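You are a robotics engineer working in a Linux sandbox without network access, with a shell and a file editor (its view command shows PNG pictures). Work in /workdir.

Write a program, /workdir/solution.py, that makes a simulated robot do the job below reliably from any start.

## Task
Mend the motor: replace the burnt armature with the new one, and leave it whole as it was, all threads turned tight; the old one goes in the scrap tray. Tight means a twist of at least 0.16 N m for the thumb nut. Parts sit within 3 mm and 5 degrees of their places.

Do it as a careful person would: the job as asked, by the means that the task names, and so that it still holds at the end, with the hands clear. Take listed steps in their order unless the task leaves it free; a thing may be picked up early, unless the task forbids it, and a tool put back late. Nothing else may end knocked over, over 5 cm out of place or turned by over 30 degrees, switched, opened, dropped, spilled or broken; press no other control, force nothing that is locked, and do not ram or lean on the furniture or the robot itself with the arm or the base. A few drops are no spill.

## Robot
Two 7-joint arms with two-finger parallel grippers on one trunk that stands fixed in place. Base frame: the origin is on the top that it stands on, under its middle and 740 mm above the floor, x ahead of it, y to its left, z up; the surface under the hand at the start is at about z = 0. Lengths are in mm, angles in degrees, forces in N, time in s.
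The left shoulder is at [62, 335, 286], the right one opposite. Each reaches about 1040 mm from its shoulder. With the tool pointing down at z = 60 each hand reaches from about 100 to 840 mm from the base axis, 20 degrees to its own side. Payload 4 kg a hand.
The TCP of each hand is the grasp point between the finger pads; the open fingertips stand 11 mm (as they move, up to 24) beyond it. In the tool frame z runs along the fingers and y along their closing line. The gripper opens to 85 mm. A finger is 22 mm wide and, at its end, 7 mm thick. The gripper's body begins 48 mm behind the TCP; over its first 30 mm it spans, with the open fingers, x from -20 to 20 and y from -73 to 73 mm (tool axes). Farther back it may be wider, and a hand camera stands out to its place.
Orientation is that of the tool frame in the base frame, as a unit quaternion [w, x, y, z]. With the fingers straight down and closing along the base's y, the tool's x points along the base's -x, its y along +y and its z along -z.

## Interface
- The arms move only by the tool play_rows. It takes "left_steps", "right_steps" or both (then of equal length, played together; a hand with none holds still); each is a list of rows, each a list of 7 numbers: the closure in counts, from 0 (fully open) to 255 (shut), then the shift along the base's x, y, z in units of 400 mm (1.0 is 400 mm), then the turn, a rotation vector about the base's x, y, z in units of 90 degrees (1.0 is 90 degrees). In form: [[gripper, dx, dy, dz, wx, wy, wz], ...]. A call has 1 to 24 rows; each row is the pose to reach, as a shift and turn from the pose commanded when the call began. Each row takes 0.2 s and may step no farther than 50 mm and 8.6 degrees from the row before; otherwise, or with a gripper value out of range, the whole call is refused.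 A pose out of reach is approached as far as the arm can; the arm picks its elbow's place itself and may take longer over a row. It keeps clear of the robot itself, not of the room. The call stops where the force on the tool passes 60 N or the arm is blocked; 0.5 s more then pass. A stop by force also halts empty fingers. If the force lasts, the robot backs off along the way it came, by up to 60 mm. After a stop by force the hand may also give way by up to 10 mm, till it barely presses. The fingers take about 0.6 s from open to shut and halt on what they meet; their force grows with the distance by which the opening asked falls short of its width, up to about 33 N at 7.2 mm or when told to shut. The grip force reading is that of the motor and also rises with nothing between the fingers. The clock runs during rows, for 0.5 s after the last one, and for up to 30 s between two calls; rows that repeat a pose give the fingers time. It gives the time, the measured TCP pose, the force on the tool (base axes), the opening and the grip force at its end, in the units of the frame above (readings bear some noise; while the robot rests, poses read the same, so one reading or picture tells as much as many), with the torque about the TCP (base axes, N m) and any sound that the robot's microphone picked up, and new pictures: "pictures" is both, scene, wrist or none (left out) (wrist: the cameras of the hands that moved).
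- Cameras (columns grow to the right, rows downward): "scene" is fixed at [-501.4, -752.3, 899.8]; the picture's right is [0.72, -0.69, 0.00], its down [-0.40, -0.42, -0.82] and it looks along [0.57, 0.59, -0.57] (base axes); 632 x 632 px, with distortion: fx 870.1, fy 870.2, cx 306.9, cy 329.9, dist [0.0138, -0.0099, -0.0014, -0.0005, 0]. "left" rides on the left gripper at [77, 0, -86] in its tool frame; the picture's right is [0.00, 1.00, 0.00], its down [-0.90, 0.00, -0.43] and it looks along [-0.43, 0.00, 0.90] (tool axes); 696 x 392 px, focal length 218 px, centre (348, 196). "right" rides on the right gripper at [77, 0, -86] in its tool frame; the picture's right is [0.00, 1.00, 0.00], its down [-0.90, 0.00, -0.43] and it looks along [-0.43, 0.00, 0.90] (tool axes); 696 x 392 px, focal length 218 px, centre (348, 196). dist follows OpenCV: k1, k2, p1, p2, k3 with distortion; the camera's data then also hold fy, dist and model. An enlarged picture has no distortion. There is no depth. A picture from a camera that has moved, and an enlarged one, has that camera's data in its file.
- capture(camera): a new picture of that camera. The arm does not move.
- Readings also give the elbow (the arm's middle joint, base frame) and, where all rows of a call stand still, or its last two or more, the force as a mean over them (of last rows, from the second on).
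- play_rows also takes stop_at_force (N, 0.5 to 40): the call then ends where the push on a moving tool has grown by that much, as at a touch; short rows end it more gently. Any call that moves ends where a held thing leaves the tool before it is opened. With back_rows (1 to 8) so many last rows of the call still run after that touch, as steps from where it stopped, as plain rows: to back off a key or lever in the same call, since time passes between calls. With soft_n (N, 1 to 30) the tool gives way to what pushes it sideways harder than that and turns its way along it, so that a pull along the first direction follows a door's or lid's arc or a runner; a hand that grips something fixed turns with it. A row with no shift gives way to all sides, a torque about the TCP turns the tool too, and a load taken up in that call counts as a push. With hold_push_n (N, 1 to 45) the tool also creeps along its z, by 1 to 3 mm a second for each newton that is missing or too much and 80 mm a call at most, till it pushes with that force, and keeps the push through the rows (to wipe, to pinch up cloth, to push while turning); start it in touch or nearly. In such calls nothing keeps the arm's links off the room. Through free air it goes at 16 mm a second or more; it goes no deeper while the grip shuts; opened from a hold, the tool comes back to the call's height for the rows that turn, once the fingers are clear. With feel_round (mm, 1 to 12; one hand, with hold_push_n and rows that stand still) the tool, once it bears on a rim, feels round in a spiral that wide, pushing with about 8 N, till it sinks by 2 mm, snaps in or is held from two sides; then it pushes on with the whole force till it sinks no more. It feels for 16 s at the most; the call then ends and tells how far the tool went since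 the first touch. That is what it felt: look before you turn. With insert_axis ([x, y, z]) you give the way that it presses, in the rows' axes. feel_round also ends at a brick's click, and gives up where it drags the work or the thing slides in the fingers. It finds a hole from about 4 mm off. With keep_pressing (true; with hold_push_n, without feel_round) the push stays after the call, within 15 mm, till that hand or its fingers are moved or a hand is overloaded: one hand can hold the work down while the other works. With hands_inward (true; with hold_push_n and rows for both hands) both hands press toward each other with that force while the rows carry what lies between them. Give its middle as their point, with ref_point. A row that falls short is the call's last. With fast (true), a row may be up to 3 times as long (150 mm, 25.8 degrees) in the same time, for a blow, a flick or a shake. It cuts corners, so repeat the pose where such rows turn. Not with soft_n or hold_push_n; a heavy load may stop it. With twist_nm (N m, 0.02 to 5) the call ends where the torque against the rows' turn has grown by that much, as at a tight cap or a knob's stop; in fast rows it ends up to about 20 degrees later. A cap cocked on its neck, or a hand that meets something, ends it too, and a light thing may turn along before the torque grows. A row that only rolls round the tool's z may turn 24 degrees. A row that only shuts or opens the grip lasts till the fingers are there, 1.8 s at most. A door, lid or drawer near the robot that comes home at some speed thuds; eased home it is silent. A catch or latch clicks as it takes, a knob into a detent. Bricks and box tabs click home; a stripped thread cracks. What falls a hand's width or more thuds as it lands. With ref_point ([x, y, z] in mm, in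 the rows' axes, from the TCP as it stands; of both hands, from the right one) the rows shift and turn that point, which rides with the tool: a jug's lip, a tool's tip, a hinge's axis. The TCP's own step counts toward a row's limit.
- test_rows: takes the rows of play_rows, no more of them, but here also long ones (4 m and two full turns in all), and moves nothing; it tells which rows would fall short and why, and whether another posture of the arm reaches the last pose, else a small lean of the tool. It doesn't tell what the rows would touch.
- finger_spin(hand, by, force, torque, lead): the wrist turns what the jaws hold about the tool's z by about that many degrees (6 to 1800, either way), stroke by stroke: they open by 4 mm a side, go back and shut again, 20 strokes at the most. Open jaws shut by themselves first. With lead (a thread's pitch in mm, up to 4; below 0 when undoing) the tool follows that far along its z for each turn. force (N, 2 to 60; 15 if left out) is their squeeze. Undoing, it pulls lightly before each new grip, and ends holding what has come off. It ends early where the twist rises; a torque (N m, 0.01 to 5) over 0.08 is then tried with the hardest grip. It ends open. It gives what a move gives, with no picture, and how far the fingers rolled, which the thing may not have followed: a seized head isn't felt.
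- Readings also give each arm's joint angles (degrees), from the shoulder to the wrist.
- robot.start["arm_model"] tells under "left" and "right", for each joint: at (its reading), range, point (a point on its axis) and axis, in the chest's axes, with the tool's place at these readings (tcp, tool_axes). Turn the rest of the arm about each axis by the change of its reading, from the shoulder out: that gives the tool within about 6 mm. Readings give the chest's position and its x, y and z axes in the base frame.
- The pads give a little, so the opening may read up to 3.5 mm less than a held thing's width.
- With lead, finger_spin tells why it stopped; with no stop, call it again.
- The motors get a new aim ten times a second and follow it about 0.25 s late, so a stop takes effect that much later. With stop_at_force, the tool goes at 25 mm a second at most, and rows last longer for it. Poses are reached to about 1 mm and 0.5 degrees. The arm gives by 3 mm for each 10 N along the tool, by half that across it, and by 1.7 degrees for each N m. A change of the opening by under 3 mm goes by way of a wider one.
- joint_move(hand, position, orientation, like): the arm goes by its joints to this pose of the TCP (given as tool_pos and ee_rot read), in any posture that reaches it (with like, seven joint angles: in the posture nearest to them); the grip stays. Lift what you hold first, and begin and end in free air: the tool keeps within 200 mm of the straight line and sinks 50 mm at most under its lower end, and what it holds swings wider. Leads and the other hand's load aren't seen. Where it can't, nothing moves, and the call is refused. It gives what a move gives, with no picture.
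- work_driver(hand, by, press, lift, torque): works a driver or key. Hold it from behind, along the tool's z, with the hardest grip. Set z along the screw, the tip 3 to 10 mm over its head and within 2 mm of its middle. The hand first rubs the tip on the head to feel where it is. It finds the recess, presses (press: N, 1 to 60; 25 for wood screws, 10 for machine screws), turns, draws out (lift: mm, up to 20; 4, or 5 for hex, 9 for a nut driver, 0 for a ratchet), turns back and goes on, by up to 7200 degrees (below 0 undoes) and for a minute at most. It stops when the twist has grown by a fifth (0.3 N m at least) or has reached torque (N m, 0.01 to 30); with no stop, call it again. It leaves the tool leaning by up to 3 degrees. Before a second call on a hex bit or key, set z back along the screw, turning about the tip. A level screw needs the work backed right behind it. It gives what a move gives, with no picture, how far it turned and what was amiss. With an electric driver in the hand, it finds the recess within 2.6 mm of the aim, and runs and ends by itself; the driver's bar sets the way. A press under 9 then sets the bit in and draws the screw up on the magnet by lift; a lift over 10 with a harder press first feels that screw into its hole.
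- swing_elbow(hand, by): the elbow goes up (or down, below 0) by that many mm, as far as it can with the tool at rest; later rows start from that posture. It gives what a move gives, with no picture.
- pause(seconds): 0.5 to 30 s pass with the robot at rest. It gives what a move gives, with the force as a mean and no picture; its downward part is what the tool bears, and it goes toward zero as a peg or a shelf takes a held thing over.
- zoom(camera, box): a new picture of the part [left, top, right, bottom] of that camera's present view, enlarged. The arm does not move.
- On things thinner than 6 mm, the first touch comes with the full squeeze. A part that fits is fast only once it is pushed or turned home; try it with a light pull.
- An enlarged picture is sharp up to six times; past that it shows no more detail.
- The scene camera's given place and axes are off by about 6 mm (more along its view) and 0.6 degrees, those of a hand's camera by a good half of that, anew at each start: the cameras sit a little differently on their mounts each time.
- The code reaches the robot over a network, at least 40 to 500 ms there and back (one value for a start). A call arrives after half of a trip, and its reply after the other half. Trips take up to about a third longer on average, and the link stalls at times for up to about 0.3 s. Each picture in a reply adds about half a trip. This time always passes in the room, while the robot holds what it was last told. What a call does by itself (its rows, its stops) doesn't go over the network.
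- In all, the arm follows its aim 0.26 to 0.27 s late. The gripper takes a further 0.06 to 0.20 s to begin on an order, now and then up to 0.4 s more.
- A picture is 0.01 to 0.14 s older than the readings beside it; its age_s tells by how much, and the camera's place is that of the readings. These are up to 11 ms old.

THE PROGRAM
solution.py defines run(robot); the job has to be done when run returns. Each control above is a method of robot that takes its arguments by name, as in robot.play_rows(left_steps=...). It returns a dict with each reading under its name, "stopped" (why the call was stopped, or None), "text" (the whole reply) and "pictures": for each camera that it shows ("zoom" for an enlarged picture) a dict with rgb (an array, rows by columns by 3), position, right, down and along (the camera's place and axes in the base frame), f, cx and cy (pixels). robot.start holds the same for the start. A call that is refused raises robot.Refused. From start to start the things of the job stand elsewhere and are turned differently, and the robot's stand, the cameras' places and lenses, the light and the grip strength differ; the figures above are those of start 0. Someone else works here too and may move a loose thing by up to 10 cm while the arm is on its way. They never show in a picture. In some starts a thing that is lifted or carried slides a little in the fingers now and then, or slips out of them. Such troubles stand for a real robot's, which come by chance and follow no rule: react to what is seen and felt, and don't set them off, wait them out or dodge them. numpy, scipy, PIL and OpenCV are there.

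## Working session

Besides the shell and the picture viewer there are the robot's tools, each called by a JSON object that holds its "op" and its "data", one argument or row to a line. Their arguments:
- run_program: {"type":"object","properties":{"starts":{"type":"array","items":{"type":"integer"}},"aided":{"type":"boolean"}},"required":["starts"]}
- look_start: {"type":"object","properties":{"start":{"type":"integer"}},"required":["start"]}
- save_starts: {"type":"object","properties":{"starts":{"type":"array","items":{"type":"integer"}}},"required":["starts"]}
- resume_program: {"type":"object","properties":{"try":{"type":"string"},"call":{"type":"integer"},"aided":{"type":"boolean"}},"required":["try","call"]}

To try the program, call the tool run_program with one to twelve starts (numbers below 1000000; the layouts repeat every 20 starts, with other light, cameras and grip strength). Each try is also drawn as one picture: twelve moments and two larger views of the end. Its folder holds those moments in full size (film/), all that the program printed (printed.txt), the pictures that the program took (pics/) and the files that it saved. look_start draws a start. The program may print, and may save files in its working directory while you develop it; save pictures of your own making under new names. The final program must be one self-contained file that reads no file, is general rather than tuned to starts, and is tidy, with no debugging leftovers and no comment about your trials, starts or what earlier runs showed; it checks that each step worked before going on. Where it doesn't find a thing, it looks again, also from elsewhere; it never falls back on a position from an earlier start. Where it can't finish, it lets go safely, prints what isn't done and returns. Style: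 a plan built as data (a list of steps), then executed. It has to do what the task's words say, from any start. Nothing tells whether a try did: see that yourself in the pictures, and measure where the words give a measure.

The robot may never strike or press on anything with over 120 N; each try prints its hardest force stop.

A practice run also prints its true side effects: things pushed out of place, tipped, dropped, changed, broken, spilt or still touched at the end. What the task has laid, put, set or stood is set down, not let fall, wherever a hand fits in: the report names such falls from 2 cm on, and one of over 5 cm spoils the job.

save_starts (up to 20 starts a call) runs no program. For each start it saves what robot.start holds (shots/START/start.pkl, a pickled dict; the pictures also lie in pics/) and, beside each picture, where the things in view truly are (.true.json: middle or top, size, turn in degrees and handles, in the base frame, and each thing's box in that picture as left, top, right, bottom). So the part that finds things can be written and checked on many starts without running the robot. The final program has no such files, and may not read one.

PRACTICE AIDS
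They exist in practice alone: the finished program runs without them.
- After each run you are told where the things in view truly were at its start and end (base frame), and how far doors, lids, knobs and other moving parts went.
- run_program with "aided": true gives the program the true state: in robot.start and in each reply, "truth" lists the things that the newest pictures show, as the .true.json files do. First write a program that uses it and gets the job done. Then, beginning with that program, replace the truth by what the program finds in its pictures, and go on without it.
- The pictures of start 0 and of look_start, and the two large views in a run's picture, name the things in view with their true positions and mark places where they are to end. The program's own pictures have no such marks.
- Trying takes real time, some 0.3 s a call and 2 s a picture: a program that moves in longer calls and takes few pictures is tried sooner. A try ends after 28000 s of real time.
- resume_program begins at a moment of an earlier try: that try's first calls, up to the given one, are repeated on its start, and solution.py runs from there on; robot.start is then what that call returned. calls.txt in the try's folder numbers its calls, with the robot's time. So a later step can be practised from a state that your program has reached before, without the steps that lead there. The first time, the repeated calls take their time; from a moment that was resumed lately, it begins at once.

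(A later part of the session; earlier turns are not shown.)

```bash
cd /workdir && ls && wc -l dev/*.py && cat dev/p1_motion.py
```

```text
__pycache__
dev
pics
runs
shots
solution.py
start0
    68 dev/base.py
    47 dev/hook.py
    32 dev/lab.py
    16 dev/mont.py
   267 dev/p1_motion.py
   211 dev/p2_vision.py
   565 dev/p3_job.py
  1078 dev/sol_016.py
  1090 dev/sol_017.py
    15 dev/tight.py
  3389 total
"""Mend the motor: swap the burnt armature for the new one and close the motor up again.

Lengths are in mm, angles in degrees, forces in N, twists in N m, all in the base frame.
"""
from dataclasses import dataclass
from typing import Callable

import cv2
import numpy as np
from scipy.ndimage import distance_transform_edt
from scipy.optimize import least_squares
from scipy.spatial.transform import Rotation

UP = np.array([0.0, 0.0, 1.0])


class Setback(Exception):
    """A step did not work; the step may be begun again."""


def wrap(angle):
    return (angle + 180.0) % 360.0 - 180.0


def bearing(vector):
    return float(np.degrees(np.arctan2(vector[1], vector[0])))


def level(angle):
    """The level unit vector with this bearing."""
    return np.array([np.cos(np.radians(angle)), np.sin(np.radians(angle)), 0.0])


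def at_height(point, z):
    return np.array([point[0], point[1], z], float)


def apart(a, b):
    """The level distance between two points."""
    return float(np.hypot(a[0] - b[0], a[1] - b[1]))


def turned(angle):
    return Rotation.from_euler("z", angle, degrees=True)


def tool_turn(heading, lean=0.0):
    """The tool pointing down with its camera toward heading, the fingers leaning that way by lean."""
    cos, sin = np.cos(np.radians(lean)), np.sin(np.radians(lean))
    x, z = cos * level(heading) + sin * UP, sin * level(heading) - cos * UP
    return Rotation.from_matrix(np.column_stack([x, np.cross(z, x), z]))


def in_camera(points, tcp, tool_axes, mount):
    """The points in the axes (right, down, along) of a camera; mount is its place and rotation vector on the tool."""
    return ((points - tcp) @ tool_axes - mount[:3]) @ Rotation.from_rotvec(mount[3:], degrees=True).as_matrix()


# ---------------------------------------------------------------------------------------------
# The arms
# ---------------------------------------------------------------------------------------------

UPPER_ARM, FOREARM, WRIST_TO_TCP = 420.8, 314.3, 309.5
FULL_GAP = 85.0
ROLL_RANGE = 140.0      # how far the last joint is used, either way
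ROLL_STEP = 12.0        # per row; the last joint does this alone, faster rolls swing the elbow
HIGH = 380.0            # a TCP height above everything on the bench


class Link:
    """The robot with its newest readings."""

    def __init__(self, robot):
        self.robot = robot
        self.reading = robot.start

    def call(self, control, **arguments):
        reply = getattr(self.robot, control)(**arguments)
        if "left_tool_pos" in reply:
            self.reading = reply
        return reply


class Arm:
    """One arm, moved by absolute poses. aim and aim_turn follow the pose that is commanded."""

    def __init__(self, link, side):
        self.link, self.side = link, side
        self.sign = 1.0 if side == "right" else -1.0
        points = np.array(link.robot.start["arm_model"][side]["point"], float)
        self.shoulder = at_height(points[0], points[1][2]) + link.reading["chest position"]
        self.opening = self.gap
        self.aim, self.aim_turn = self.pos, self.turn
        self.camera = link.robot.start["pictures"][side]
        axes = Rotation.from_matrix(np.transpose([self.camera[name] for name in ("right", "down", "along")]))
        self.mount = np.append(self.turn.inv().apply(self.camera["position"] - self.pos),
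                               (self.turn.inv() * axes).as_rotvec(degrees=True))

    def read(self, name):
        return np.array(self.link.reading[f"{self.side}_{name}"], float)

    @property
    def pos(self):
        return self.read("tool_pos")

    @property
    def turn(self):
        return Rotation.from_quat(self.read("ee_rot")[[1, 2, 3, 0]])

    @property
    def gap(self):
        return float(self.read("finger_gap"))

    @property
    def force(self):
        mean = f"{self.side}_mean force" in self.link.reading
        return self.read("mean force" if mean else "contact_force")

    @property
    def heading(self):
        return bearing(self.aim_turn.apply([0, 1, 0])) + 90.0

    def azimuth(self, point):
        return bearing(np.subtract(point[:2], self.shoulder[:2]))

    def roll(self, point, heading):
        """About how far the last joint is from its middle in this pose."""
        return wrap(heading - self.azimuth(point))

    def wrist(self, point, heading, lean):
        return point - tool_turn(heading, lean).apply([0, 0, WRIST_TO_TCP])

    def reaches(self, point, heading, lean=0.0):
        wrist = self.wrist(point, heading, lean)
        return (268 < np.linalg.norm(wrist - self.shoulder) < 712 and apart(wrist, self.shoulder) > 190
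                and abs(self.roll(wrist, heading)) <= ROLL_RANGE)

    def play(self, poses, **options):
        """Plays (opening, position, turn) rows. Returns why they were stopped, or None."""
        for first in range(0, len(poses), 24):
            part = poses[first:first + 24]
            rows, before = [], np.zeros(3)
            for opening, point, turn in part:
                swing = (turn * self.aim_turn.inv()).as_rotvec(degrees=True)
                if np.linalg.norm(swing - before) > 180:
                    swing *= 1 - 360 / np.linalg.norm(swing)
                before = swing
                rows.append([float(np.clip(255 * (1 - opening / FULL_GAP), 0, 255)),
                             *((point - self.aim) / 400).tolist(), *(swing / 90).tolist()])
            reply = self.link.call("play_rows", **{f"{self.side}_steps": rows}, **options)
            self.opening, end, end_turn = part[-1]
            stopped = reply["stopped"]
            fell_short = "out of reach" in reply["text"] and np.linalg.norm(self.pos - end) > 3
            if stopped and "on the row's line" in stopped:
                way = (end - self.aim) / max(np.linalg.norm(end - self.aim), 1e-9)
                self.aim = self.aim + way * (way @ (self.pos - self.aim))
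                if (end_turn * self.aim_turn.inv()).magnitude() > 1e-3:
                    self.aim_turn = self.turn
            elif stopped or fell_short or "hold_push_n" in options:
                self.aim, self.aim_turn = self.pos, self.turn
            else:
                self.aim, self.aim_turn = end, end_turn
            if fell_short and not stopped:
                raise Setback(f"the {self.side} arm fell short of its aim")
            if stopped:
                return stopped
        return None

    def line(self, point, step=25.0, turn=None, **options):
        """A straight move, in rows of at most step."""
        point, start, start_turn = np.asarray(point, float), self.aim, self.aim_turn
        swing = np.zeros(3) if turn is None else (turn * start_turn.inv()).as_rotvec()
        count = max(np.linalg.norm(point - start) / step, np.degrees(np.linalg.norm(swing)) / 6, 1)
        shares = np.linspace(0, 1, int(np.ceil(count)) + 1)[1:]
        return self.play([(self.opening, start + (point - start) * share,
                           Rotation.from_rotvec(swing * share) * start_turn) for share in shares], **options)

    def go(self, point, step=25.0, turn=None):
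        """A straight move through free air."""
        if self.line(point, step, turn):
            raise Setback(f"the {self.side} hand met something on its way")

    def feel(self, z, force, step=1.5):
        """Goes straight up or down to z, or till it touches something. Tells whether it did."""
        return bool(self.line(at_height(self.aim, z), step, stop_at_force=force))

    def rise(self, z, step=25.0):
        if self.aim[2] < z:
            self.go(at_height(self.aim, z), step)

    def travel(self, point, heading, lean=0.0, step=40.0):
        """Swings round the shoulder to a pose, with a soft start and end."""
        def polar(where, way, tilt):
            return np.array([self.azimuth(where), apart(where, self.shoulder), where[2], self.roll(where, way), tilt])

        def pose(values):
            azimuth, radius, z, roll, tilt = values
            return self.opening, at_height(self.shoulder + radius * level(azimuth), z), tool_turn(azimuth + roll, tilt)

        tilt_now = np.degrees(np.arcsin(self.aim_turn.apply([1, 0, 0])[2]))
        start, end = polar(self.aim, self.heading, tilt_now), polar(point, heading, lean)
        change = end - start
        length = np.linalg.norm([np.radians(change[0]) * max(start[1], end[1]), change[1], change[2]])
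        angle = np.hypot(change[0] + change[3], change[4])
        count = int(np.ceil(1.3 * max(length / step, angle / 7.5, 1)))
        speeds = np.minimum(1, np.minimum(np.arange(count) + 0.5, count - 0.5 - np.arange(count)) / (0.2 * count))
        poses = [pose(start + change * share) for share in np.cumsum(speeds) / speeds.sum()]
        if self.play(poses):
            raise Setback(f"the {self.side} hand met something on its way")
        self.trim()

    def trim(self):
        """The joints stick a little, so no one reading gives the commanded pose: leans toward each."""
        self.aim = self.aim + 0.35 * (self.pos - self.aim)
        self.aim_turn = Rotation.from_rotvec(0.35 * (self.turn * self.aim_turn.inv()).as_rotvec()) * self.aim_turn

    def align(self, point, within=0.45):
        """Brings the measured TCP over point. The joints stick, so small errors are taken by halves."""
        for _ in range(5):
            miss = apart(self.pos, point)
            if miss < within:
                break
            self.go(self.aim + at_height(point - self.pos, 0) * max(0.5, 1 - 0.5 / miss), 5)
        self.aim = at_height(self.pos, self.aim[2])

    def grip(self, opening):
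        self.play([(opening, self.aim, self.aim_turn)])

    def rolling(self, opening, roll, lift=0.0):
        """The rows that turn the last joint to roll on the spot, rising by lift meanwhile."""
        start = self.roll(self.aim, self.heading)
        shares = np.linspace(0, 1, int(np.ceil(abs(roll - start) / ROLL_STEP)) + 1)[1:]
        return [(opening, self.aim + lift * share * UP, turned((roll - start) * share) * self.aim_turn)
                for share in shares]

    def look(self, point, radius):
        """An enlarged picture of what lies within radius of point."""
        local = in_camera(point, self.pos, self.turn.as_matrix(), self.mount)
        size = np.array(self.camera["rgb"].shape[1::-1])
        middle = self.camera["f"] * local[:2] / local[2] + [self.camera["cx"], self.camera["cy"]]
        half = max(self.camera["f"] * radius * np.linalg.norm(local) / local[2] ** 2, 25)
        middle = np.clip(middle, 10, size - 10)
        box = np.append(np.maximum(middle - half, 0), np.minimum(middle + half, size))
        reply = self.link.call("zoom", camera=self.side, box=[int(edge) for edge in box])
        return View(reply["pictures"]["zoom"], self)

    def unwind(self, point, heading):
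        """Goes by the joints to a high pose, with the elbow straight up."""
        self.rise(HIGH, 40)
        radius, height = apart(point, self.shoulder), point[2] + WRIST_TO_TCP - self.shoulder[2]
        elbow = np.arccos(np.clip((radius ** 2 + height ** 2 - UPPER_ARM ** 2 - FOREARM ** 2)
                                  / (2 * UPPER_ARM * FOREARM), -1, 1))
        pitch = np.arctan2(radius, height) - np.arctan2(FOREARM * np.sin(elbow), UPPER_ARM + FOREARM * np.cos(elbow))
        pitch, elbow = np.degrees([pitch, elbow])
        like = [self.sign * self.azimuth(point), pitch, 0, elbow, 0, 180 - pitch - elbow,
                self.sign * self.roll(point, heading)]
        self.link.call("joint_move", hand=self.side, position=[float(v) for v in point],
                       orientation=tool_turn(heading).as_quat()[[3, 0, 1, 2]].tolist(),
                       like=[float(v) for v in like])
        self.aim, self.aim_turn = self.pos, self.turn

    def park(self):
        azimuth = -10.0 * self.sign
        point = at_height(self.shoulder + 410 * level(azimuth), HIGH)
        if np.linalg.norm(self.pos - point) > 10:
            self.unwind(point, azimuth)
```

```bash
cd /workdir && cat dev/p2_vision.py
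```

```text
# ---------------------------------------------------------------------------------------------
# Seeing. A pose is [x, y, z, yaw, pitch, roll] of a thing's foot.
# ---------------------------------------------------------------------------------------------

X, Y, Z, YAW, PITCH, ROLL = range(6)
MOUNT_STIFFNESS = np.array([0.4, 0.4, 0.4, 6, 6, 6])     # how far the given place of a camera is trusted


def pose_at(point, yaw=0.0):
    return np.array([point[0], point[1], point[2], yaw, 0.0, 0.0])


def attitude(pose):
    return Rotation.from_euler("ZYX", pose[YAW:], degrees=True)


def placed(pose, points):
    return attitude(pose).apply(points) + pose[:3]


def circle(radius, z, x=0.0, y=0.0, count=32, arc=(0, 360)):
    """Edge points, each with its direction: rows of [x, y, z, dx, dy, dz]."""
    angles = np.linspace(*arc, 2 * count + 1)[1::2]
    return np.array([[*(radius * level(angle) + [x, y, z]), *level(angle + 90)] for angle in angles])


def segment(start, end, count):
    way = np.subtract(end, start) / np.linalg.norm(np.subtract(end, start))
    return np.array([[*point, *way] for point in np.linspace(start, end, count)])


def mirrored(edges, axis):
    flip = np.ones(6)
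    flip[[axis, axis + 3]] = -1
    return np.vstack([edges, edges * flip])


def shifted(edges, by):
    return edges + [*by, 0, 0, 0]


def grid(middle, reach, step, z):
    """Level points round middle, as an array of x by y by 3."""
    xs, ys = (middle[k] + step * np.arange(-int(reach[k] / step), int(reach[k] / step) + 1) for k in (X, Y))
    return np.stack(np.broadcast_arrays(xs[:, None], ys[None, :], float(z)), axis=2)


class View:
    """An enlarged picture of a hand's camera (these have no distortion), placed by the tool's reading."""

    def __init__(self, picture, arm):
        self.arm, self.tcp, self.tool_axes = arm, arm.pos, arm.turn.as_matrix()
        self.focal, self.middle = picture["f"], np.array([picture["cx"], picture["cy"]]) - 0.5
        self.rgb = cv2.GaussianBlur(picture["rgb"].astype(np.float32), (0, 0), 0.8)

    def project(self, points, mount=None):
        local = in_camera(points, self.tcp, self.tool_axes, self.arm.mount if mount is None else mount)
        return self.middle + self.focal * local[..., :2] / np.maximum(local[..., 2:], 1.0)

    def scale(self, point):
        """Pixels to a millimetre there."""
        return self.focal / max(in_camera(point, self.tcp, self.tool_axes, self.arm.mount)[Z], 1.0)

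    def colours(self, points, grain=0.0):
        """The colours at an array of points, averaged over about grain mm; nan outside the picture."""
        blur = 0.4 * grain * self.scale(points.reshape(-1, 3).mean(axis=0))
        return sample(cv2.GaussianBlur(self.rgb, (0, 0), min(blur, 8)) if blur > 0.5 else self.rgb,
                      self.project(points))

    def tints(self, points, grain):
        """How much redder, brighter and bluer the points look than most of the picture, which is the mat."""
        ratios = np.log((self.colours(points, grain) + 4) / (np.median(self.rgb[::4, ::4], axis=(0, 1)) + 4))
        red, green, blue = np.moveaxis(ratios, -1, 0)
        return red - green, green, blue - green

    def shows_mat(self, points):
        redder, brighter, bluer = self.tints(points, 3.0)
        return (redder < 0.22) & (np.abs(bluer + 0.1) < 0.32) & (brighter < 0.6) & (brighter > -1.2)

    def edge_field(self, points, step):
        """On a level grid: how surely there is an edge, as a complex number with twice its bearing."""
        rgb = np.nan_to_num(self.colours(points, step))
        along_x, along_y = (cv2.Sobel(rgb, cv2.CV_32F, k, 1 - k, scale=1 / 8) for k in (0, 1))
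        slope = along_x + 1j * along_y
        field = (slope ** 2).sum(axis=2) / ((np.abs(slope) ** 2).sum(axis=2) + (4 + 2 * step) ** 2)
        return field.astype(np.complex64)

    def match_edges(self, pose, edges, reach):
        """For each edge point: the strongest edge within reach across it, its normal and its weight."""
        points, ways = placed(pose, edges[:, :3]), attitude(pose).apply(edges[:, 3:])
        pixels = self.project(points)
        along = self.project(points + 0.1 * ways) - pixels
        normals = along[:, ::-1] * [-1, 1] / np.linalg.norm(along, axis=1, keepdims=True)
        scale = self.scale(points.mean(axis=0))
        span = int(4 * max(reach * scale, 2.0)) + 3
        offsets = np.arange(-span, span + 1) / 4
        profiles = sample(self.rgb, pixels[:, None] + offsets[None, :, None] * normals[:, None])
        slopes = np.nan_to_num(np.linalg.norm(profiles[:, 6:] - profiles[:, :-6], axis=2)) / 1.5
        best = slopes.argmax(axis=1)
        inside = (best > 0) & (best < slopes.shape[1] - 1) & ~np.isnan(profiles).any(axis=(1, 2))
        weights = inside * np.clip((slopes.max(axis=1) - 2) / 8, 0, 1)
        return pixels + offsets[3 + best, None] * normals, normals / scale, weights

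    def misses(self, pose, edges, match, mount=None):
        """How far the edge points lie beside their matches, in mm."""
        targets, normals, _ = match
        return ((self.project(placed(pose, edges[:, :3]), mount) - targets) * normals).sum(axis=1)


def sample(image, pixels):
    return cv2.remap(image, pixels.astype(np.float32), None, cv2.INTER_LINEAR,
                     borderMode=cv2.BORDER_CONSTANT, borderValue=[np.nan] * 3)


def warm(view, points, step):
    """How surely the points show brass, copper or red."""
    return np.nan_to_num(np.clip((view.tints(points, step)[0] - 0.1) / 0.2, 0, 1))


@dataclass
class Shape:
    """How a thing looks in its own frame: its edges, and spots that have a tint."""
    edges: np.ndarray
    spots: np.ndarray = None
    tint: Callable = warm


def search(views, shape, middle, reach, step, yaws=(0.0,), avoid=()):
    """The level pose within reach of middle where the shape shows best in the views, and its score (1 at most)."""
    edges, spots = shape.edges, np.empty((0, 6)) if shape.spots is None else shape.spots
    margin = int(np.linalg.norm(np.vstack([edges, spots])[:, :2], axis=1).max() / step) + 2
    places = grid(middle, reach, step, middle[Z])
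    rows, columns = places.shape[:2]

    def layers(field, points):
        wide = np.array([rows // 2 + margin + 0.5, columns // 2 + margin + 0.5]) * step
        return {z: sum(field(view, grid(middle, wide, step, middle[Z] + z), step) for view in views) / len(views)
                for z in set(points[:, Z])}

    def mean_over(points, yaw, fields, factors):
        cells = np.rint(turned(yaw).apply(points[:, :3])[:, :2] / step).astype(int) + margin
        return sum((fields[z][i:i + rows, j:j + columns] * factor).real
                   for (i, j), z, factor in zip(cells, points[:, Z], factors)) / len(points)

    edge_layers, tint_layers = layers(View.edge_field, edges), layers(shape.tint, spots)
    best = (None, -np.inf)
    for yaw in yaws:
        ways = turned(yaw).apply(edges[:, 3:])
        score = mean_over(edges, yaw, edge_layers, ((ways[:, Y] + 1j * ways[:, X]) ** 2).astype(np.complex64))
        if len(spots):
            score *= mean_over(spots, yaw, tint_layers, np.ones(len(spots), np.float32))
        for point in avoid:
            score[np.linalg.norm(places[..., :2] - point[:2], axis=2) < 15] = -1
        peak = np.unravel_index(score.argmax(), score.shape)
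        if score[peak] > best[1]:
            best = (pose_at(places[peak], yaw), float(score[peak]))
    return best


def search_heights(views, shape, middle, reach, step, yaws):
    """The same for cameras that are not gauged yet, which misjudge heights."""
    return max((search(views, shape, middle[:3] + lift * UP, reach, step, yaws) for lift in (-10, -5, 0, 5, 10)),
               key=lambda found: found[1])


def refine(views, edges, pose, free, reaches=(1.0, 0.6)):
    """Fits the free parts of the pose to the edges. Returns it with the share of edge points that agree."""
    free = list(free)

    def with_values(values):
        trial = pose.copy()
        trial[free] = values
        return trial

    for reach in reaches:
        matches = [view.match_edges(pose, edges, reach) for view in views]
        start = pose[free]
        fit = least_squares(lambda values: np.concatenate(
            [view.misses(with_values(values), edges, match) * match[2] for view, match in zip(views, matches)]
            + [0.02 * (values - start)]), start, loss="cauchy", f_scale=reach / 3)
        pose = with_values(fit.x)
    agree = [(np.abs(view.misses(pose, edges, match)) < reaches[-1] / 2) & (match[2] > 0.2)
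             for view, match in zip(views, matches)]
    return pose, float(np.mean(agree))


def fit_mount(views, shape, pose):
    """Finds how a camera sits on its hand, and the level pose of a thing that all its views show.

    Returns the mount, the pose and the share of edge points that agree.
    """
    given, edges = views[0].arm.mount, shape.edges
    matches = []
    for view in views:
        seen, _ = search_heights([view], shape, pose, (16, 16), 0.7, pose[YAW] + np.arange(-6, 7, 2))
        seen, _ = refine([view], edges, seen, (X, Y, Z, YAW), (2.0, 1.2, 0.8))
        matches.append(view.match_edges(seen, edges, 0.6))
    weights = np.concatenate([match[2] for match in matches])

    def level_pose(values):
        return pose_at([values[6], values[7], pose[Z]], values[8])

    def misses(values):
        return np.concatenate([view.misses(level_pose(values), edges, match, values[:6])
                               for view, match in zip(views, matches)])

    values = least_squares(lambda trial: np.append(weights * misses(trial), MOUNT_STIFFNESS * (trial[:6] - given)),
                           np.append(given, pose[[X, Y, YAW]])).x
    return values[:6], level_pose(values), float(np.mean((np.abs(misses(values)) < 0.6) & (weights > 0.2)))
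```

```bash
cd /workdir && sed -n 1,420p dev/p3_job.py
```

```text
# ---------------------------------------------------------------------------------------------
# The things of the job
# ---------------------------------------------------------------------------------------------

STUD_OFFSET, STUD_TOP, MOTOR_TOP = 36.0, 143.0, 146.0
BRACKET_SEAT, NUT_SEAT, ARMATURE_SEAT = 122.0, 132.0, 16.0
NUT_LOOSE = 138.5       # the foot of a nut that rests on the start of the thread
PITCH_OF_THREAD = 1.0
TIGHT = 0.25            # well over the 0.16 asked for
TRAY_HALF, TRAY_RIM, TRAY_FLOOR = np.array([85.0, 50.0]), 28.0, 4.0
SHAFT_RADIUS, CORE_RADIUS, CORE_END, PINCH = 4.0, 17.5, 22.0, 97.0

NUT_EDGES = np.vstack([circle(11.9, 14), circle(3.45, 14, count=20)])
BOSS_EDGES = np.vstack([circle(10.7, 14), circle(8.45, 14), circle(4.7, 14, count=20)])
BRACKET_EDGES = np.vstack([BOSS_EDGES, mirrored(circle(3.4, 10, STUD_OFFSET, count=20), X),
                           mirrored(segment((-45, 13, 10), (45, 13, 10), 20), Y),
                           mirrored(segment((48, -10, 10), (48, 10, 10), 8), X)])
ARMATURE_EDGES = np.vstack([circle(11.3, 103.7, count=40), circle(3.95, 117, count=20)])

MOTOR = Shape(np.vstack([mirrored(shifted(NUT_EDGES, (STUD_OFFSET, 0, NUT_SEAT)), X),
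                         shifted(BOSS_EDGES, (0, 0, BRACKET_SEAT)),
                         mirrored(segment((-22, 13, NUT_SEAT), (22, 13, NUT_SEAT), 12), Y)]))
TRAY = Shape(np.vstack([mirrored(segment((-70, 49, TRAY_RIM), (70, 49, TRAY_RIM), 28), Y),
                        mirrored(segment((84, -35, TRAY_RIM), (84, 35, TRAY_RIM), 20), X)]),
             mirrored(mirrored(segment((10, 35, 15), (70, 35, 15), 5), X), Y))


@dataclass
class Kind:
    shape: Shape
    height: float
    radius: float
    grip_z: float           # the TCP's height over its foot
    width: float            # between the pads
    entry: float            # the height of its foot where it begins to enter its seat
    push: float             # what it takes to seat it
    spots: np.ndarray = None
    round: bool = True


NUT = Kind(Shape(NUT_EDGES), 14, 12, 28, 23.6, STUD_TOP, 4.0, circle(8, 14, count=8))
BRACKET = Kind(Shape(BRACKET_EDGES), 14, 50, 25, 26.0, STUD_TOP, 6.0, round=False)
ARMATURE = Kind(Shape(ARMATURE_EDGES), 118, 18, 112, 22.7, 95.0, 10.0,
                np.vstack([circle(8, 103.7, count=8), circle(13, 78, count=8)]))


@dataclass
class Part:
    name: str
    kind: Kind
    home: np.ndarray = None     # its pose in the whole motor
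    pose: np.ndarray = None     # where it was last seen or put
    holder: Arm = None
    in_hand: float = 0.0        # its yaw from the holder's heading
    below: float = 0.0          # its foot under the holder's TCP

    @property
    def on_bench(self):
        return not self.holder and self.pose[Z] < 5

    @property
    def top(self):
        return self.pose[:3] + self.kind.height * UP

    @property
    def carry_z(self):
        return MOTOR_TOP + 16 + self.kind.grip_z


# ---------------------------------------------------------------------------------------------
# Room for the hand
# ---------------------------------------------------------------------------------------------

BENCH_MIDDLE, BENCH_REACH, CELL = np.array([250.0, 0.0, 0.0]), (220.0, 420.0), 5.0
CAMERA_OUT = 77.0


def column(point, radius, top):
    """Points on the outside of an upright cylinder."""
    return np.vstack([circle(radius, z, point[X], point[Y], count=12)[:, :3] for z in np.arange(top, 0, -15)])


def crowding(obstacles, point, turn, opening):
    """How much the obstacle points crowd the hand in this pose; 0 if they are all well clear."""
    local = turn.inv().apply(obstacles[np.linalg.norm(obstacles - point, axis=1) < 330] - point)
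    boxes = [(-11, 11, opening / 2 + 10, 24), (-20, 20, opening / 2 + 20, 6), (-20, 20, opening / 2 + 34, -8),
             (-40, 40, 73, -40), (0, 100, 35, -62)]
    distance = np.min([np.linalg.norm(np.maximum(0, [np.maximum(back - local[:, X], local[:, X] - front),
                                                     np.abs(local[:, Y]) - half, local[:, Z] - end]), axis=0)
                       for back, front, half, end in boxes], axis=0)
    return float((np.maximum(0, 1 - distance / 20) ** 3).sum())


class Bench:
    """What stands where, as last seen."""

    def __init__(self):
        self.cells = grid(BENCH_MIDDLE, BENCH_REACH, CELL, 0.0)
        self.heights = np.zeros(self.cells.shape[:2])
        self.motor = self.tray = None
        self.nuts = [Part("first nut", NUT), Part("second nut", NUT)]
        self.bracket = Part("end bracket", BRACKET)
        self.burnt, self.new = Part("burnt armature", ARMATURE), Part("new armature", ARMATURE)
        self.parts = [*self.nuts, self.bracket, self.burnt, self.new]

    def set_motor(self, pose):
        self.motor = pose
        seats = [(self.nuts[0], -STUD_OFFSET, NUT_SEAT), (self.nuts[1], STUD_OFFSET, NUT_SEAT),
                 (self.bracket, 0, BRACKET_SEAT), (self.burnt, 0, ARMATURE_SEAT), (self.new, 0, ARMATURE_SEAT)]
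        for part, along, z in seats:
            part.home = pose_at(placed(pose, [along, 0, z]), pose[YAW])
            if part is not self.new:
                part.pose = part.home

    def within(self, point, radius):
        return np.linalg.norm(self.cells[..., :2] - point[:2], axis=2) < radius

    def carve(self, views):
        """Heights from several views: nothing stands where any of them sees through to the mat."""
        self.heights[:] = 0
        standing = np.ones(self.heights.shape, bool)
        for z in range(0, 260, 20):
            standing &= ~np.any([view.shows_mat(self.cells + z * UP) for view in views], axis=0)
            self.heights += 20 * standing
        self.heights[self.within(self.motor, 62)] = 40
        in_tray = np.abs(attitude(self.tray).inv().apply((self.cells - self.tray[:3]).reshape(-1, 3))[:, :2])
        self.heights[(in_tray < TRAY_HALF + 8).all(axis=1).reshape(self.heights.shape)] = 1

    def obstacles(self, target):
        """Points on everything that the hand must miss when it goes for the target part."""
        heights = np.where(self.within(target.pose, target.kind.radius + 14), 0, self.heights)[::2, ::2]
        points = [self.cells[::2, ::2][heights >= z] + z * UP for z in range(20, 261, 20)]
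        points += [column((0, 0), 45, 400), column(self.motor, 30, 96), placed(self.tray, TRAY.edges[:, :3])]
        points += [column(nut.home, 10, STUD_TOP) for nut in self.nuts]
        if target is not self.new and not self.new.holder:
            points.append(column(self.new.pose, CORE_RADIUS, self.new.top[Z]))
        return np.vstack(points)

    def free_spot(self, arm):
        """Bare mat near the motor, with room for the hand."""
        tall = (self.heights > 90) | self.within(self.motor, 45) | self.within(self.new.pose, 25)
        taken = self.heights > 0
        for part in (*self.nuts, self.bracket):
            taken |= self.within(part.pose, part.kind.radius)
        room = np.minimum(distance_transform_edt(~taken) * CELL, distance_transform_edt(~tall) * CELL - 40)
        merit = np.minimum(room, 70) - 0.08 * np.linalg.norm(self.cells - self.motor[:3], axis=2)
        reach = np.linalg.norm(self.cells[..., :2] - arm.shoulder[:2], axis=2)
        merit[(reach < 290) | (reach > 600) | (self.cells[..., X] < 170)] = -np.inf
        return self.cells[np.unravel_index(merit.argmax(), merit.shape)]


# ---------------------------------------------------------------------------------------------
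# The job
# ---------------------------------------------------------------------------------------------

STROKE = 120.0          # a stroke on a nut runs from this far on one side of the wrist's middle to the other
STROKE_LEAD = 2 * STROKE / 360 * PITCH_OF_THREAD
NUT_OPENING = NUT.width + 11
HOVER = MOTOR_TOP + 44  # a TCP height at which empty fingers clear the motor
OUTLOOKS = [((253, -170), (253, 0), (253, 170)), ((300, 250), (300, 80), (300, -90), (310, -260)),
            ((200, -80), (190, 90), (200, 260))]


class Job:
    def __init__(self, robot):
        self.link = Link(robot)
        self.right, self.left = Arm(self.link, "right"), Arm(self.link, "left")
        self.bench = Bench()

    def use(self, arm):
        """Clears the other arm away."""
        (self.left if arm is self.right else self.right).park()
        return arm

    # Finding things

    def outlooks(self):
        """Sets of pictures of the whole bench, each from other places than the one before."""
        arm = self.use(self.right)
        for places in OUTLOOKS:
            arm.unwind(at_height(places[0], HIGH), 0.0)
            views = []
            for place in places:
                arm.travel(at_height(place, 340), 0.0)
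                views.append(arm.look(at_height(place, 0), 225))
            yield views

    def find_motor(self):
        for views in self.outlooks():
            pose, score = search_heights(views, MOTOR, BENCH_MIDDLE, BENCH_REACH, 2.0, np.arange(0, 180, 4))
            if score > 0.45:
                self.bench.set_motor(pose_at(at_height(pose, 0), pose[YAW]))
                return
        raise Setback("the motor is not to be seen")

    def gauge(self, arm):
        """Measures the motor, and with it how this arm's camera sits."""
        motor, views = self.bench.motor, []
        self.use(arm).rise(300)
        for roll, z, back in ((-125, 310, 100), (-90, 185, 0), (-35, 210, 60), (30, 185, 0), (100, 300, 90)):
            heading = arm.azimuth(motor) + roll
            arm.travel(at_height(motor[:3] - back * level(heading), z), heading)
            views.append(arm.look(at_height(motor, MOTOR_TOP - 6), 56))
        mount, pose, agree = fit_mount(views, MOTOR, motor)
        if agree < 0.7:
            raise Setback("the pictures of the motor don't agree")
        arm.mount = mount
        self.bench.set_motor(pose)

    def spot_part(self, views, part):
        """Searches pictures of the whole bench for a part that stands on it."""
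        kind = part.kind
        others = [nut.pose for nut in self.bench.nuts if nut is not part and nut.on_bench]
        pose, score = search(views, Shape(kind.shape.edges, kind.spots), BENCH_MIDDLE, BENCH_REACH, 1.5,
                             (0.0,) if kind.round else np.arange(0, 180, 3), others)
        if score < 0.33:
            return False
        if not kind.round:
            pose[YAW] = part.pose[YAW] + wrap(2 * (pose[YAW] - part.pose[YAW])) / 2
        part.pose = pose
        return True

    def survey(self, *parts):
        """Finds the tray and these parts, and maps what else stands about."""
        missing = "the tray"
        for views in self.outlooks():
            tray, score = search(views, TRAY, BENCH_MIDDLE, BENCH_REACH, 2.0, np.arange(0, 180, 2))
            if score > 0.4:
                self.bench.tray = tray
                self.bench.carve(views)
                missing = " and ".join(f"the {part.name}" for part in parts if not self.spot_part(views, part))
                if not missing:
                    return
        raise Setback(f"{missing} is not to be seen")

    def sight(self, arm, part, reach):
        """Measures a part that is within reach of where it is thought to be. Tells whether it is there."""
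        kind = part.kind
        view = arm.look(part.top, kind.radius + reach + 3)
        yaws = part.pose[YAW] + (np.zeros(1) if kind.round else np.arange(-9, 9.1, 1.5))
        pose, _ = search([view], kind.shape, part.pose, (reach, reach), 0.5, yaws)
        pose, agree = refine([view], kind.shape.edges, pose, (X, Y) if kind.round else (X, Y, YAW), (1.2, 0.9))
        if agree > 0.55:
            part.pose = pose
        return agree > 0.55

    def tray_in_place(self, arm):
        tray = self.bench.tray
        _, score = search([arm.look(tray[:3], 110)], TRAY, tray, (6, 6), 1.5, tray[YAW] + np.arange(-4, 5, 2))
        return score > 0.25

    # Taking and putting

    def best_heading(self, arm, part, foot, headings):
        """(cost, heading): the one of the headings that leaves the hand most room at this part."""
        obstacles, point = self.bench.obstacles(part), foot[:3] + part.kind.grip_z * UP
        return min([(crowding(obstacles, point, tool_turn(heading), part.kind.width + 16)
                     + abs(arm.roll(point, heading)) / 400, heading) for heading in headings
                    if arm.reaches(point, heading) and arm.reaches(at_height(point, part.carry_z), heading)],
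                   default=(np.inf, None))

    def approach(self, part):
        """Brings the better placed hand over a part. What is in the motor is gripped across the studs' line."""
        headings = np.arange(0, 360, 15) if part.kind.round and part.on_bench else part.pose[YAW] + np.array([0, 180])
        choices = [(*self.best_heading(arm, part, part.pose, headings), arm)
                   for arm in ((self.right,) if part is self.bench.burnt else (self.right, self.left))]
        _, heading, arm = min(choices, key=lambda choice: choice[0] + (choice[2] is self.left))
        if heading is None:
            raise Setback(f"the {part.name} is out of reach")
        self.use(arm).rise(HOVER)
        arm.opening = part.kind.width + 16
        arm.travel(at_height(part.pose, HOVER), heading)
        return arm

    def lower_round(self, arm, part):
        """Brings the open fingers down round a part, looking as it goes. Tells whether it is between them."""
        if not self.sight(arm, part, 12):
            return False
        turn = None if part.kind.round else turned(wrap(2 * (part.pose[YAW] - arm.heading)) / 2) * arm.aim_turn
        arm.go(part.top + 32 * UP, turn=turn)
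        arm.align(part.pose[:3], 1.5)
        if not self.sight(arm, part, 4) or arm.feel(part.pose[Z] + part.kind.grip_z, 6.0, 4.0):
            return False
        if not self.sight(arm, part, 4):
            return False
        arm.align(part.pose[:3])
        return True

    def take(self, part):
        """Grips a part where it stands, and lifts it. Returns the arm that holds it."""
        for _ in range(3):
            if part.holder:
                return part.holder
            arm = self.approach(part)
            if self.lower_round(arm, part):
                arm.grip(part.kind.width + 4)
                arm.grip(0)
                if abs(arm.gap - part.kind.width) > 3:
                    raise Setback(f"the fingers closed to {arm.gap:.0f} mm on the {part.name}")
                self.lift(arm, part)
                return arm
            if not part.on_bench:
                raise Setback(f"the hand did not get to the {part.name}")
            self.survey(part)
        raise Setback(f"the {part.name} is not where it seemed to be")

    def lift(self, arm, part):
        """Lifts the part that the fingers have shut on."""
        part.in_hand, part.below = wrap(part.pose[YAW] - arm.heading), arm.pos[Z] - part.pose[Z]
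        start = arm.aim
        if not part.on_bench and arm.feel(part.kind.entry + part.below + 6, 15.0, 4.0):
            arm.feel(start[Z], 6.0, 4.0)
            raise Setback(f"the {part.name} sticks in the motor")
        part.holder = arm
        arm.rise(part.carry_z)
        self.check_hold(part)

    def check_hold(self, part):
        arm = part.holder
        if arm.gap < part.kind.width - 5:
            part.holder = None
            part.pose = pose_at(at_height(arm.pos, 0), part.pose[YAW])
            raise Setback(f"the {part.name} slipped out of the fingers")

    def carry(self, part, point, heading, lean=0.0):
        part.holder.travel(point, heading, lean)
        self.check_hold(part)

    def sight_in_hand(self, part):
        """Where the foot of a held part is from the TCP."""
        arm = part.holder
        part.pose = pose_at(arm.pos - part.below * UP, arm.heading + part.in_hand)
        if not self.sight(arm, part, 8):
            raise Setback(f"the {part.name} does not sit in the fingers as it should")
        return part.pose[:3] - arm.pos

    def let_go(self, part, pose):
        part.holder.grip(part.kind.width + 12)
        part.holder, part.pose = None, pose

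    def lay_aside(self, part):
        """Sets a part down on bare mat."""
        if part.on_bench:
            return self.survey(part)
        arm = self.take(part)
        for _ in range(5):
            spot = self.bench.free_spot(arm)
            _, heading = self.best_heading(arm, part, spot, arm.azimuth(spot) + np.arange(-90, 91, 15))
            self.carry(part, at_height(spot - 50 * level(heading), part.carry_z), heading)
            if arm.look(spot, 100).shows_mat(grid(spot, (30, 30), 3, 0)).mean() > 0.97:
                break
            self.bench.heights[self.bench.within(spot, 45)] = 120
        else:
            raise Setback("no bare place was found")
        self.carry(part, at_height(spot, part.carry_z), heading)
        arm.go(at_height(spot, part.below + 14))
        self.check_hold(part)
        if not arm.feel(part.below - 8, 3.0) or arm.pos[Z] > part.below + 11:
            raise Setback(f"the {part.name} did not come to rest on the mat")
        self.let_go(part, pose_at(at_height(arm.pos, 0), arm.heading + part.in_hand))
        arm.rise(HOVER)

    def seat(self, part):
        """Puts a part into its place in the motor; a nut comes to rest on the start of its thread."""
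        arm, kind = self.take(part), part.kind
        foot_z = NUT_LOOSE if kind is NUT else part.home[Z]
        heading = arm.azimuth(part.home) if kind is NUT else part.home[YAW] - (0 if kind.round else part.in_hand)
        if abs(arm.roll(part.home, heading)) > (90 if kind.round else ROLL_RANGE):
            heading += 180
        self.carry(part, at_height(part.home, part.carry_z), heading)
        offset = self.sight_in_hand(part)
        twist = turned(0 if kind.round else wrap(2 * (part.home[YAW] - part.pose[YAW])) / 2)
        point = at_height(part.home, foot_z) - twist.apply(offset)
        arm.go(at_height(point, arm.aim[Z]), turn=twist * arm.aim_turn)
        arm.align(point, 1.5)
        if not arm.feel(kind.entry + part.below + 4, 4.0, 4.0):
            arm.align(point)
            arm.feel(point[Z] - 5, kind.push, 1.5 if kind is NUT else 3.0)
        if arm.pos[Z] > point[Z] + 2.5:
            arm.play([(arm.opening, arm.aim, arm.aim_turn)] * 2, hold_push_n=8.0, feel_round=4.0)
        self.check_hold(part)
        if arm.pos[Z] > point[Z] + 2.5:
            raise Setback(f"the {part.name} did not go down to its seat")
        self.let_go(part, pose_at(at_height(part.home, foot_z), part.home[YAW]))
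        arm.rise(HOVER, 10)
        if not self.sight(arm, part, 4):
            raise Setback(f"the {part.name} is not to be seen in its seat")

    # The nuts

    def come_to_nut(self, nut, roll):
        """Brings the open fingers round a nut that is on its stud."""
        arm = self.use(self.right)
        arm.rise(HOVER)
        arm.opening = NUT_OPENING
        arm.travel(at_height(nut.home, HOVER), arm.azimuth(nut.home) + roll)
        if not self.sight(arm, nut, 5):
            raise Setback(f"the {nut.name} is not to be seen on its stud")
        arm.align(nut.home[:3], 1.5)
        if arm.feel(nut.pose[Z] + NUT.grip_z, 6.0, 4.0):
            raise Setback(f"the fingers met something at the {nut.name}")
        arm.align(nut.home[:3])
        return arm

    def regrip(self, arm, nut, roll):
        """Opens the fingers, turns the wrist to roll and grips the nut anew."""
        rows = [(NUT_OPENING, arm.aim, arm.aim_turn), *arm.rolling(NUT_OPENING, roll)]
        if arm.play([*rows, (0, *rows[-1][1:])]) or abs(arm.gap - NUT.width) > 3:
            raise Setback(f"the fingers did not get hold of the {nut.name}")

    def comes_off(self, arm):
        """Tries the gripped nut with a light pull; if it is still on its thread, the hand comes back."""
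        start = arm.aim
        arm.go(start + 3 * UP)
        free = arm.force[Z] > -4
        arm.go(start)
        return free
```

```bash
cd /workdir && sed -n 421,900p dev/p3_job.py; cat dev/hook.py; cat dev/build.sh; cat dev/show.sh
```

```text
    def unscrew(self, nut):
        """Turns a nut off its thread, and lifts it off the stud."""
        if nut.holder or nut.on_bench:
            return
        arm = self.come_to_nut(nut, -STROKE)
        for _ in range(15):
            self.regrip(arm, nut, -STROKE)
            rise = min(STROKE_LEAD, NUT_LOOSE - nut.pose[Z])
            if arm.play(arm.rolling(0, STROKE, rise)):
                raise Setback(f"the {nut.name} would not turn")
            nut.pose = pose_at(at_height(nut.home, nut.pose[Z] + rise))
            if nut.pose[Z] > NUT_LOOSE - 1 and self.comes_off(arm):
                return self.lift(arm, nut)
        raise Setback(f"the {nut.name} did not come off")

    def run_down(self, nut):
        """Turns a nut down its stud till it bears on the bracket."""
        arm = self.come_to_nut(nut, STROKE)
        for _ in range(14):
            self.regrip(arm, nut, STROKE)
            sink = min(STROKE_LEAD, nut.pose[Z] - NUT_SEAT)
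            if arm.play(arm.rolling(0, -STROKE, -sink), twist_nm=0.15):
                nut.pose = nut.home
                return arm
            nut.pose = pose_at(at_height(nut.home, nut.pose[Z] - sink))
        raise Setback(f"the {nut.name} did not run down")

    def tighten(self, nut):
        """Runs a nut down and turns it on in small steps, reading the twist after each."""
        arm = self.run_down(nut)
        arm.grip(NUT_OPENING)
        arm.align(nut.home[:3], 0.8)
        self.regrip(arm, nut, 60)
        twists = [0.0]
        while np.mean(twists[-2:]) < TIGHT and (len(twists) < 12 or np.mean(twists[-6:]) < 0.19):
            if arm.roll(arm.aim, arm.heading) < -STROKE:
                raise Setback(f"the {nut.name} did not get tight")
            arm.play([(0, arm.aim, turned(-4) * arm.aim_turn)])
            twists.append(arm.read("torque")[Z])
        arm.grip(NUT_OPENING)
        arm.rise(HOVER)

    # The burnt armature

    def way_into_tray(self, arm, lean):
        """Which way the burnt armature is to point when it lies, and where its tip is to stand."""
        bench, choices = self.bench, []
        obstacles = bench.obstacles(bench.burnt)
        for swing in (0, 180, -12, 12, 168, 192):
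            for aside in (0, -8, 8):
                heading = bench.tray[YAW] + swing
                tip = placed(bench.tray, [0, aside, TRAY_FLOOR]) + 57 * level(heading)
                points = [self.laying_point(tip, heading, lean, tilt) for tilt in (lean, 55, 88)]
                if all(arm.reaches(point, heading, lean) for point in (*points, at_height(points[0], bench.burnt.carry_z))):
                    cost = sum(crowding(obstacles, point, tool_turn(heading, lean), ARMATURE.width + 8) for point in points)
                    choices.append((cost + abs(aside) / 20 + abs(wrap(2 * swing)) / 50
                                    + abs(arm.roll(points[0], heading)) / 200, heading, tip))
        if not choices:
            raise Setback("the tray is out of reach")
        return min(choices, key=lambda choice: choice[0])[1:]

    @staticmethod
    def laying_point(tip, heading, lean, tilt):
        """The TCP while the armature, pinched lightly, tips over by tilt with its end on the floor."""
        sin, cos = np.sin(np.radians(tilt)), np.cos(np.radians(tilt))
        height = max(SHAFT_RADIUS * sin + PINCH * cos, CORE_RADIUS * sin + (PINCH - CORE_END) * cos)
        return tip - PINCH * sin * level(heading) + height * UP - tool_turn(heading, lean).apply([0, 0, ARMATURE.grip_z - PINCH])

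    def scrap(self):
        """Lays the burnt armature down in the tray."""
        burnt, lean = self.bench.burnt, 22.0
        arm = self.take(burnt)
        heading, tip = self.way_into_tray(arm, lean)
        start = self.laying_point(tip, heading, lean, lean)
        self.carry(burnt, at_height(start, burnt.carry_z), heading, lean)
        for lift in (45, 12):
            if not self.tray_in_place(arm):
                self.survey()
                raise Setback("the tray has been moved")
            arm.go(start + lift * UP)
        self.check_hold(burnt)
        if not arm.feel(start[Z] - 10, 2.5, 2.0):
            raise Setback("the floor of the tray was not felt")
        arm.grip(ARMATURE.width - 3.5)
        arm.play([(arm.opening, self.laying_point(tip, heading, lean, tilt), arm.aim_turn)
                  for tilt in np.linspace(lean, 86, 24)], stop_at_force=8.0)
        self.let_go(burnt, pose_at(self.bench.tray))
        arm.go(arm.aim - arm.aim_turn.apply([0, 0, 50]), 10)
        arm.rise(220)

    # The whole

    def recover(self):
        """After a setback: fingers that carry nothing open, and the hands rise clear."""
        for arm in (self.right, self.left):
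            held = [part for part in self.bench.parts if part.holder is arm]
            if not held and arm.opening < arm.gap + 5:
                arm.grip(arm.gap + 12)
            arm.rise(held[0].carry_z if held else HOVER, 10)

    def clear(self):
        for arm in (self.right, self.left):
            arm.park()

    def plan(self):
        bench = self.bench
        first, second = bench.nuts
        return [
            ("find the motor", self.find_motor),
            ("gauge the left camera", self.gauge, self.left),
            ("gauge the right camera", self.gauge, self.right),
            ("find the tray and the new armature", self.survey, bench.new),
            ("unscrew the first nut", self.unscrew, first),
            ("lay the first nut aside", self.lay_aside, first),
            ("unscrew the second nut", self.unscrew, second),
            ("lay the second nut aside", self.lay_aside, second),
            ("lay the end bracket aside", self.lay_aside, bench.bracket),
            ("look over the bench", self.survey, bench.new),
            ("put the burnt armature in the tray", self.scrap),
            ("put the new armature in", self.seat, bench.new),
            ("put the end bracket on", self.seat, bench.bracket),
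            ("set the first nut on its stud", self.seat, first),
            ("tighten the first nut", self.tighten, first),
            ("set the second nut on its stud", self.seat, second),
            ("tighten the second nut", self.tighten, second),
            ("take the hands away", self.clear),
        ]


def run(robot):
    job = Job(robot)
    plan = job.plan()
    for number, (name, step, *arguments) in enumerate(plan):
        for attempt in range(3):
            try:
                if attempt:
                    job.recover()
                step(*arguments)
                break
            except (Setback, robot.Refused) as trouble:
                print(f"{name}: {trouble}")
        else:
            print("Not done:", "; ".join(entry[0] for entry in plan[number:]))
            return
    print("The motor is mended.")


# ---- dev hook ----
import pickle as _pk, sys as _sys, functools as _ft
_LOG = open("log.txt", "w"); _ST = {"n": 0, "t": 0, "views": [], "truth": {}}
def _log(*a):
    print("%4d %6.1f" % (_ST["n"], _ST["t"]), *a, file=_LOG, flush=True)
def _r(a, k=1): return np.round(np.asarray(a, float), k).tolist()
_call0 = Link.call
_NAMES = ("thumb nut", "end bracket", "burnt armature", "new armature", "scrap tray")
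def _call(self, control, **k):
    r = _call0(self, control, **k); _ST["n"] += 1; _ST["t"] = r.get("time", _ST["t"])
    side = k.get("hand") or k.get("camera") or ("left" if "left_steps" in k else "right")
    if control != "zoom":
        g = lambda n: r.get(f"{side}_{n}")
        ex = [l[:170] for l in r["text"].split("\n") if l and not l.startswith(("left_", "right_", "chest", "time", "stopped")) and "allow a turn" not in l]
        _log("   ", control[:5], side[0], len(k.get(side + "_steps", [])), {a: b for a, b in k.items() if a in ("stop_at_force", "twist_nm", "feel_round", "hold_push_n")} or "", g("tool_pos"), "F", g("contact_force"), "T", g("torque"), "gap", g("finger_gap"), g("gripper_force"), "J", _r(g("joint angles"), 0), (r["stopped"] or "")[:90], ex or "")
    for t in r.get("truth", []) or []:
        if t["name"] in _NAMES and "centre" in t:
            _log("        T", t["name"], t["centre"], t["yaw"], t["tilt"])
    return r
Link.call = _call
_view0 = View.__init__
def _view(self, picture, arm):
    _view0(self, picture, arm)
    _ST["views"].append((_ST["n"], arm.side, arm.pos, arm.turn.as_quat(), arm.mount.copy())); _pk.dump(_ST["views"], open("views.pkl", "wb"))
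    _log("    view", len(_ST["views"]) - 1)
View.__init__ = _view
def _wrapf(name):
    f = globals()[name]
    def g(*a, **k):
        r = f(*a, **k)
        if _sys._getframe(1).f_code.co_name not in ("<genexpr>", "fit_mount"): _log("   >", name, [_r(x, 2) for x in r if x is not None])
        return r
    globals()[name] = g
for _n in ("search", "search_heights", "refine", "fit_mount"): _wrapf(_n)
def _wrapm(name):
    f = getattr(Job, name)
    @_ft.wraps(f)
    def g(self, *a, **k):
        _log("==", name, [getattr(x, "name", getattr(x, "side", "")) for x in a])
        try: return f(self, *a, **k)
        except Exception as e:
            _log("!!", name, repr(e)); raise
    setattr(Job, name, g)
for _n, _f in list(vars(Job).items()):
    if callable(_f) and not isinstance(_f, staticmethod) and _n not in ("__init__", "use", "outlooks", "plan", "best_heading", "grip_headings", "check_hold", "regrip"): _wrapm(_n)
#!/bin/bash
cd /workdir && cat dev/p1_motion.py dev/p2_vision.py dev/p3_job.py "$@" > solution.py && python3 -m py_compile solution.py && wc -l solution.py
#!/bin/bash
# show.sh run from to [truth-name-regex]
awk -v a=$2 -v b=$3 '$1>=a && $1<=b' /workdir/runs/$1/log.txt | awk -v k="${4:-XXXX}" '!/ T (scrap|new|burnt|end|thumb)/ || $0 ~ (" T (" k ")")' | grep -vE "view [0-9]|> search \[|== (sight|carry|let_go) " | sed -E 's/\{.(stop_at_force|twist_nm).: ([0-9.]+)\}/\2/; s/\.0([],])/\1/g; s/ +/ /g; s/play_ //' | cut -c1-${W:-210}
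```

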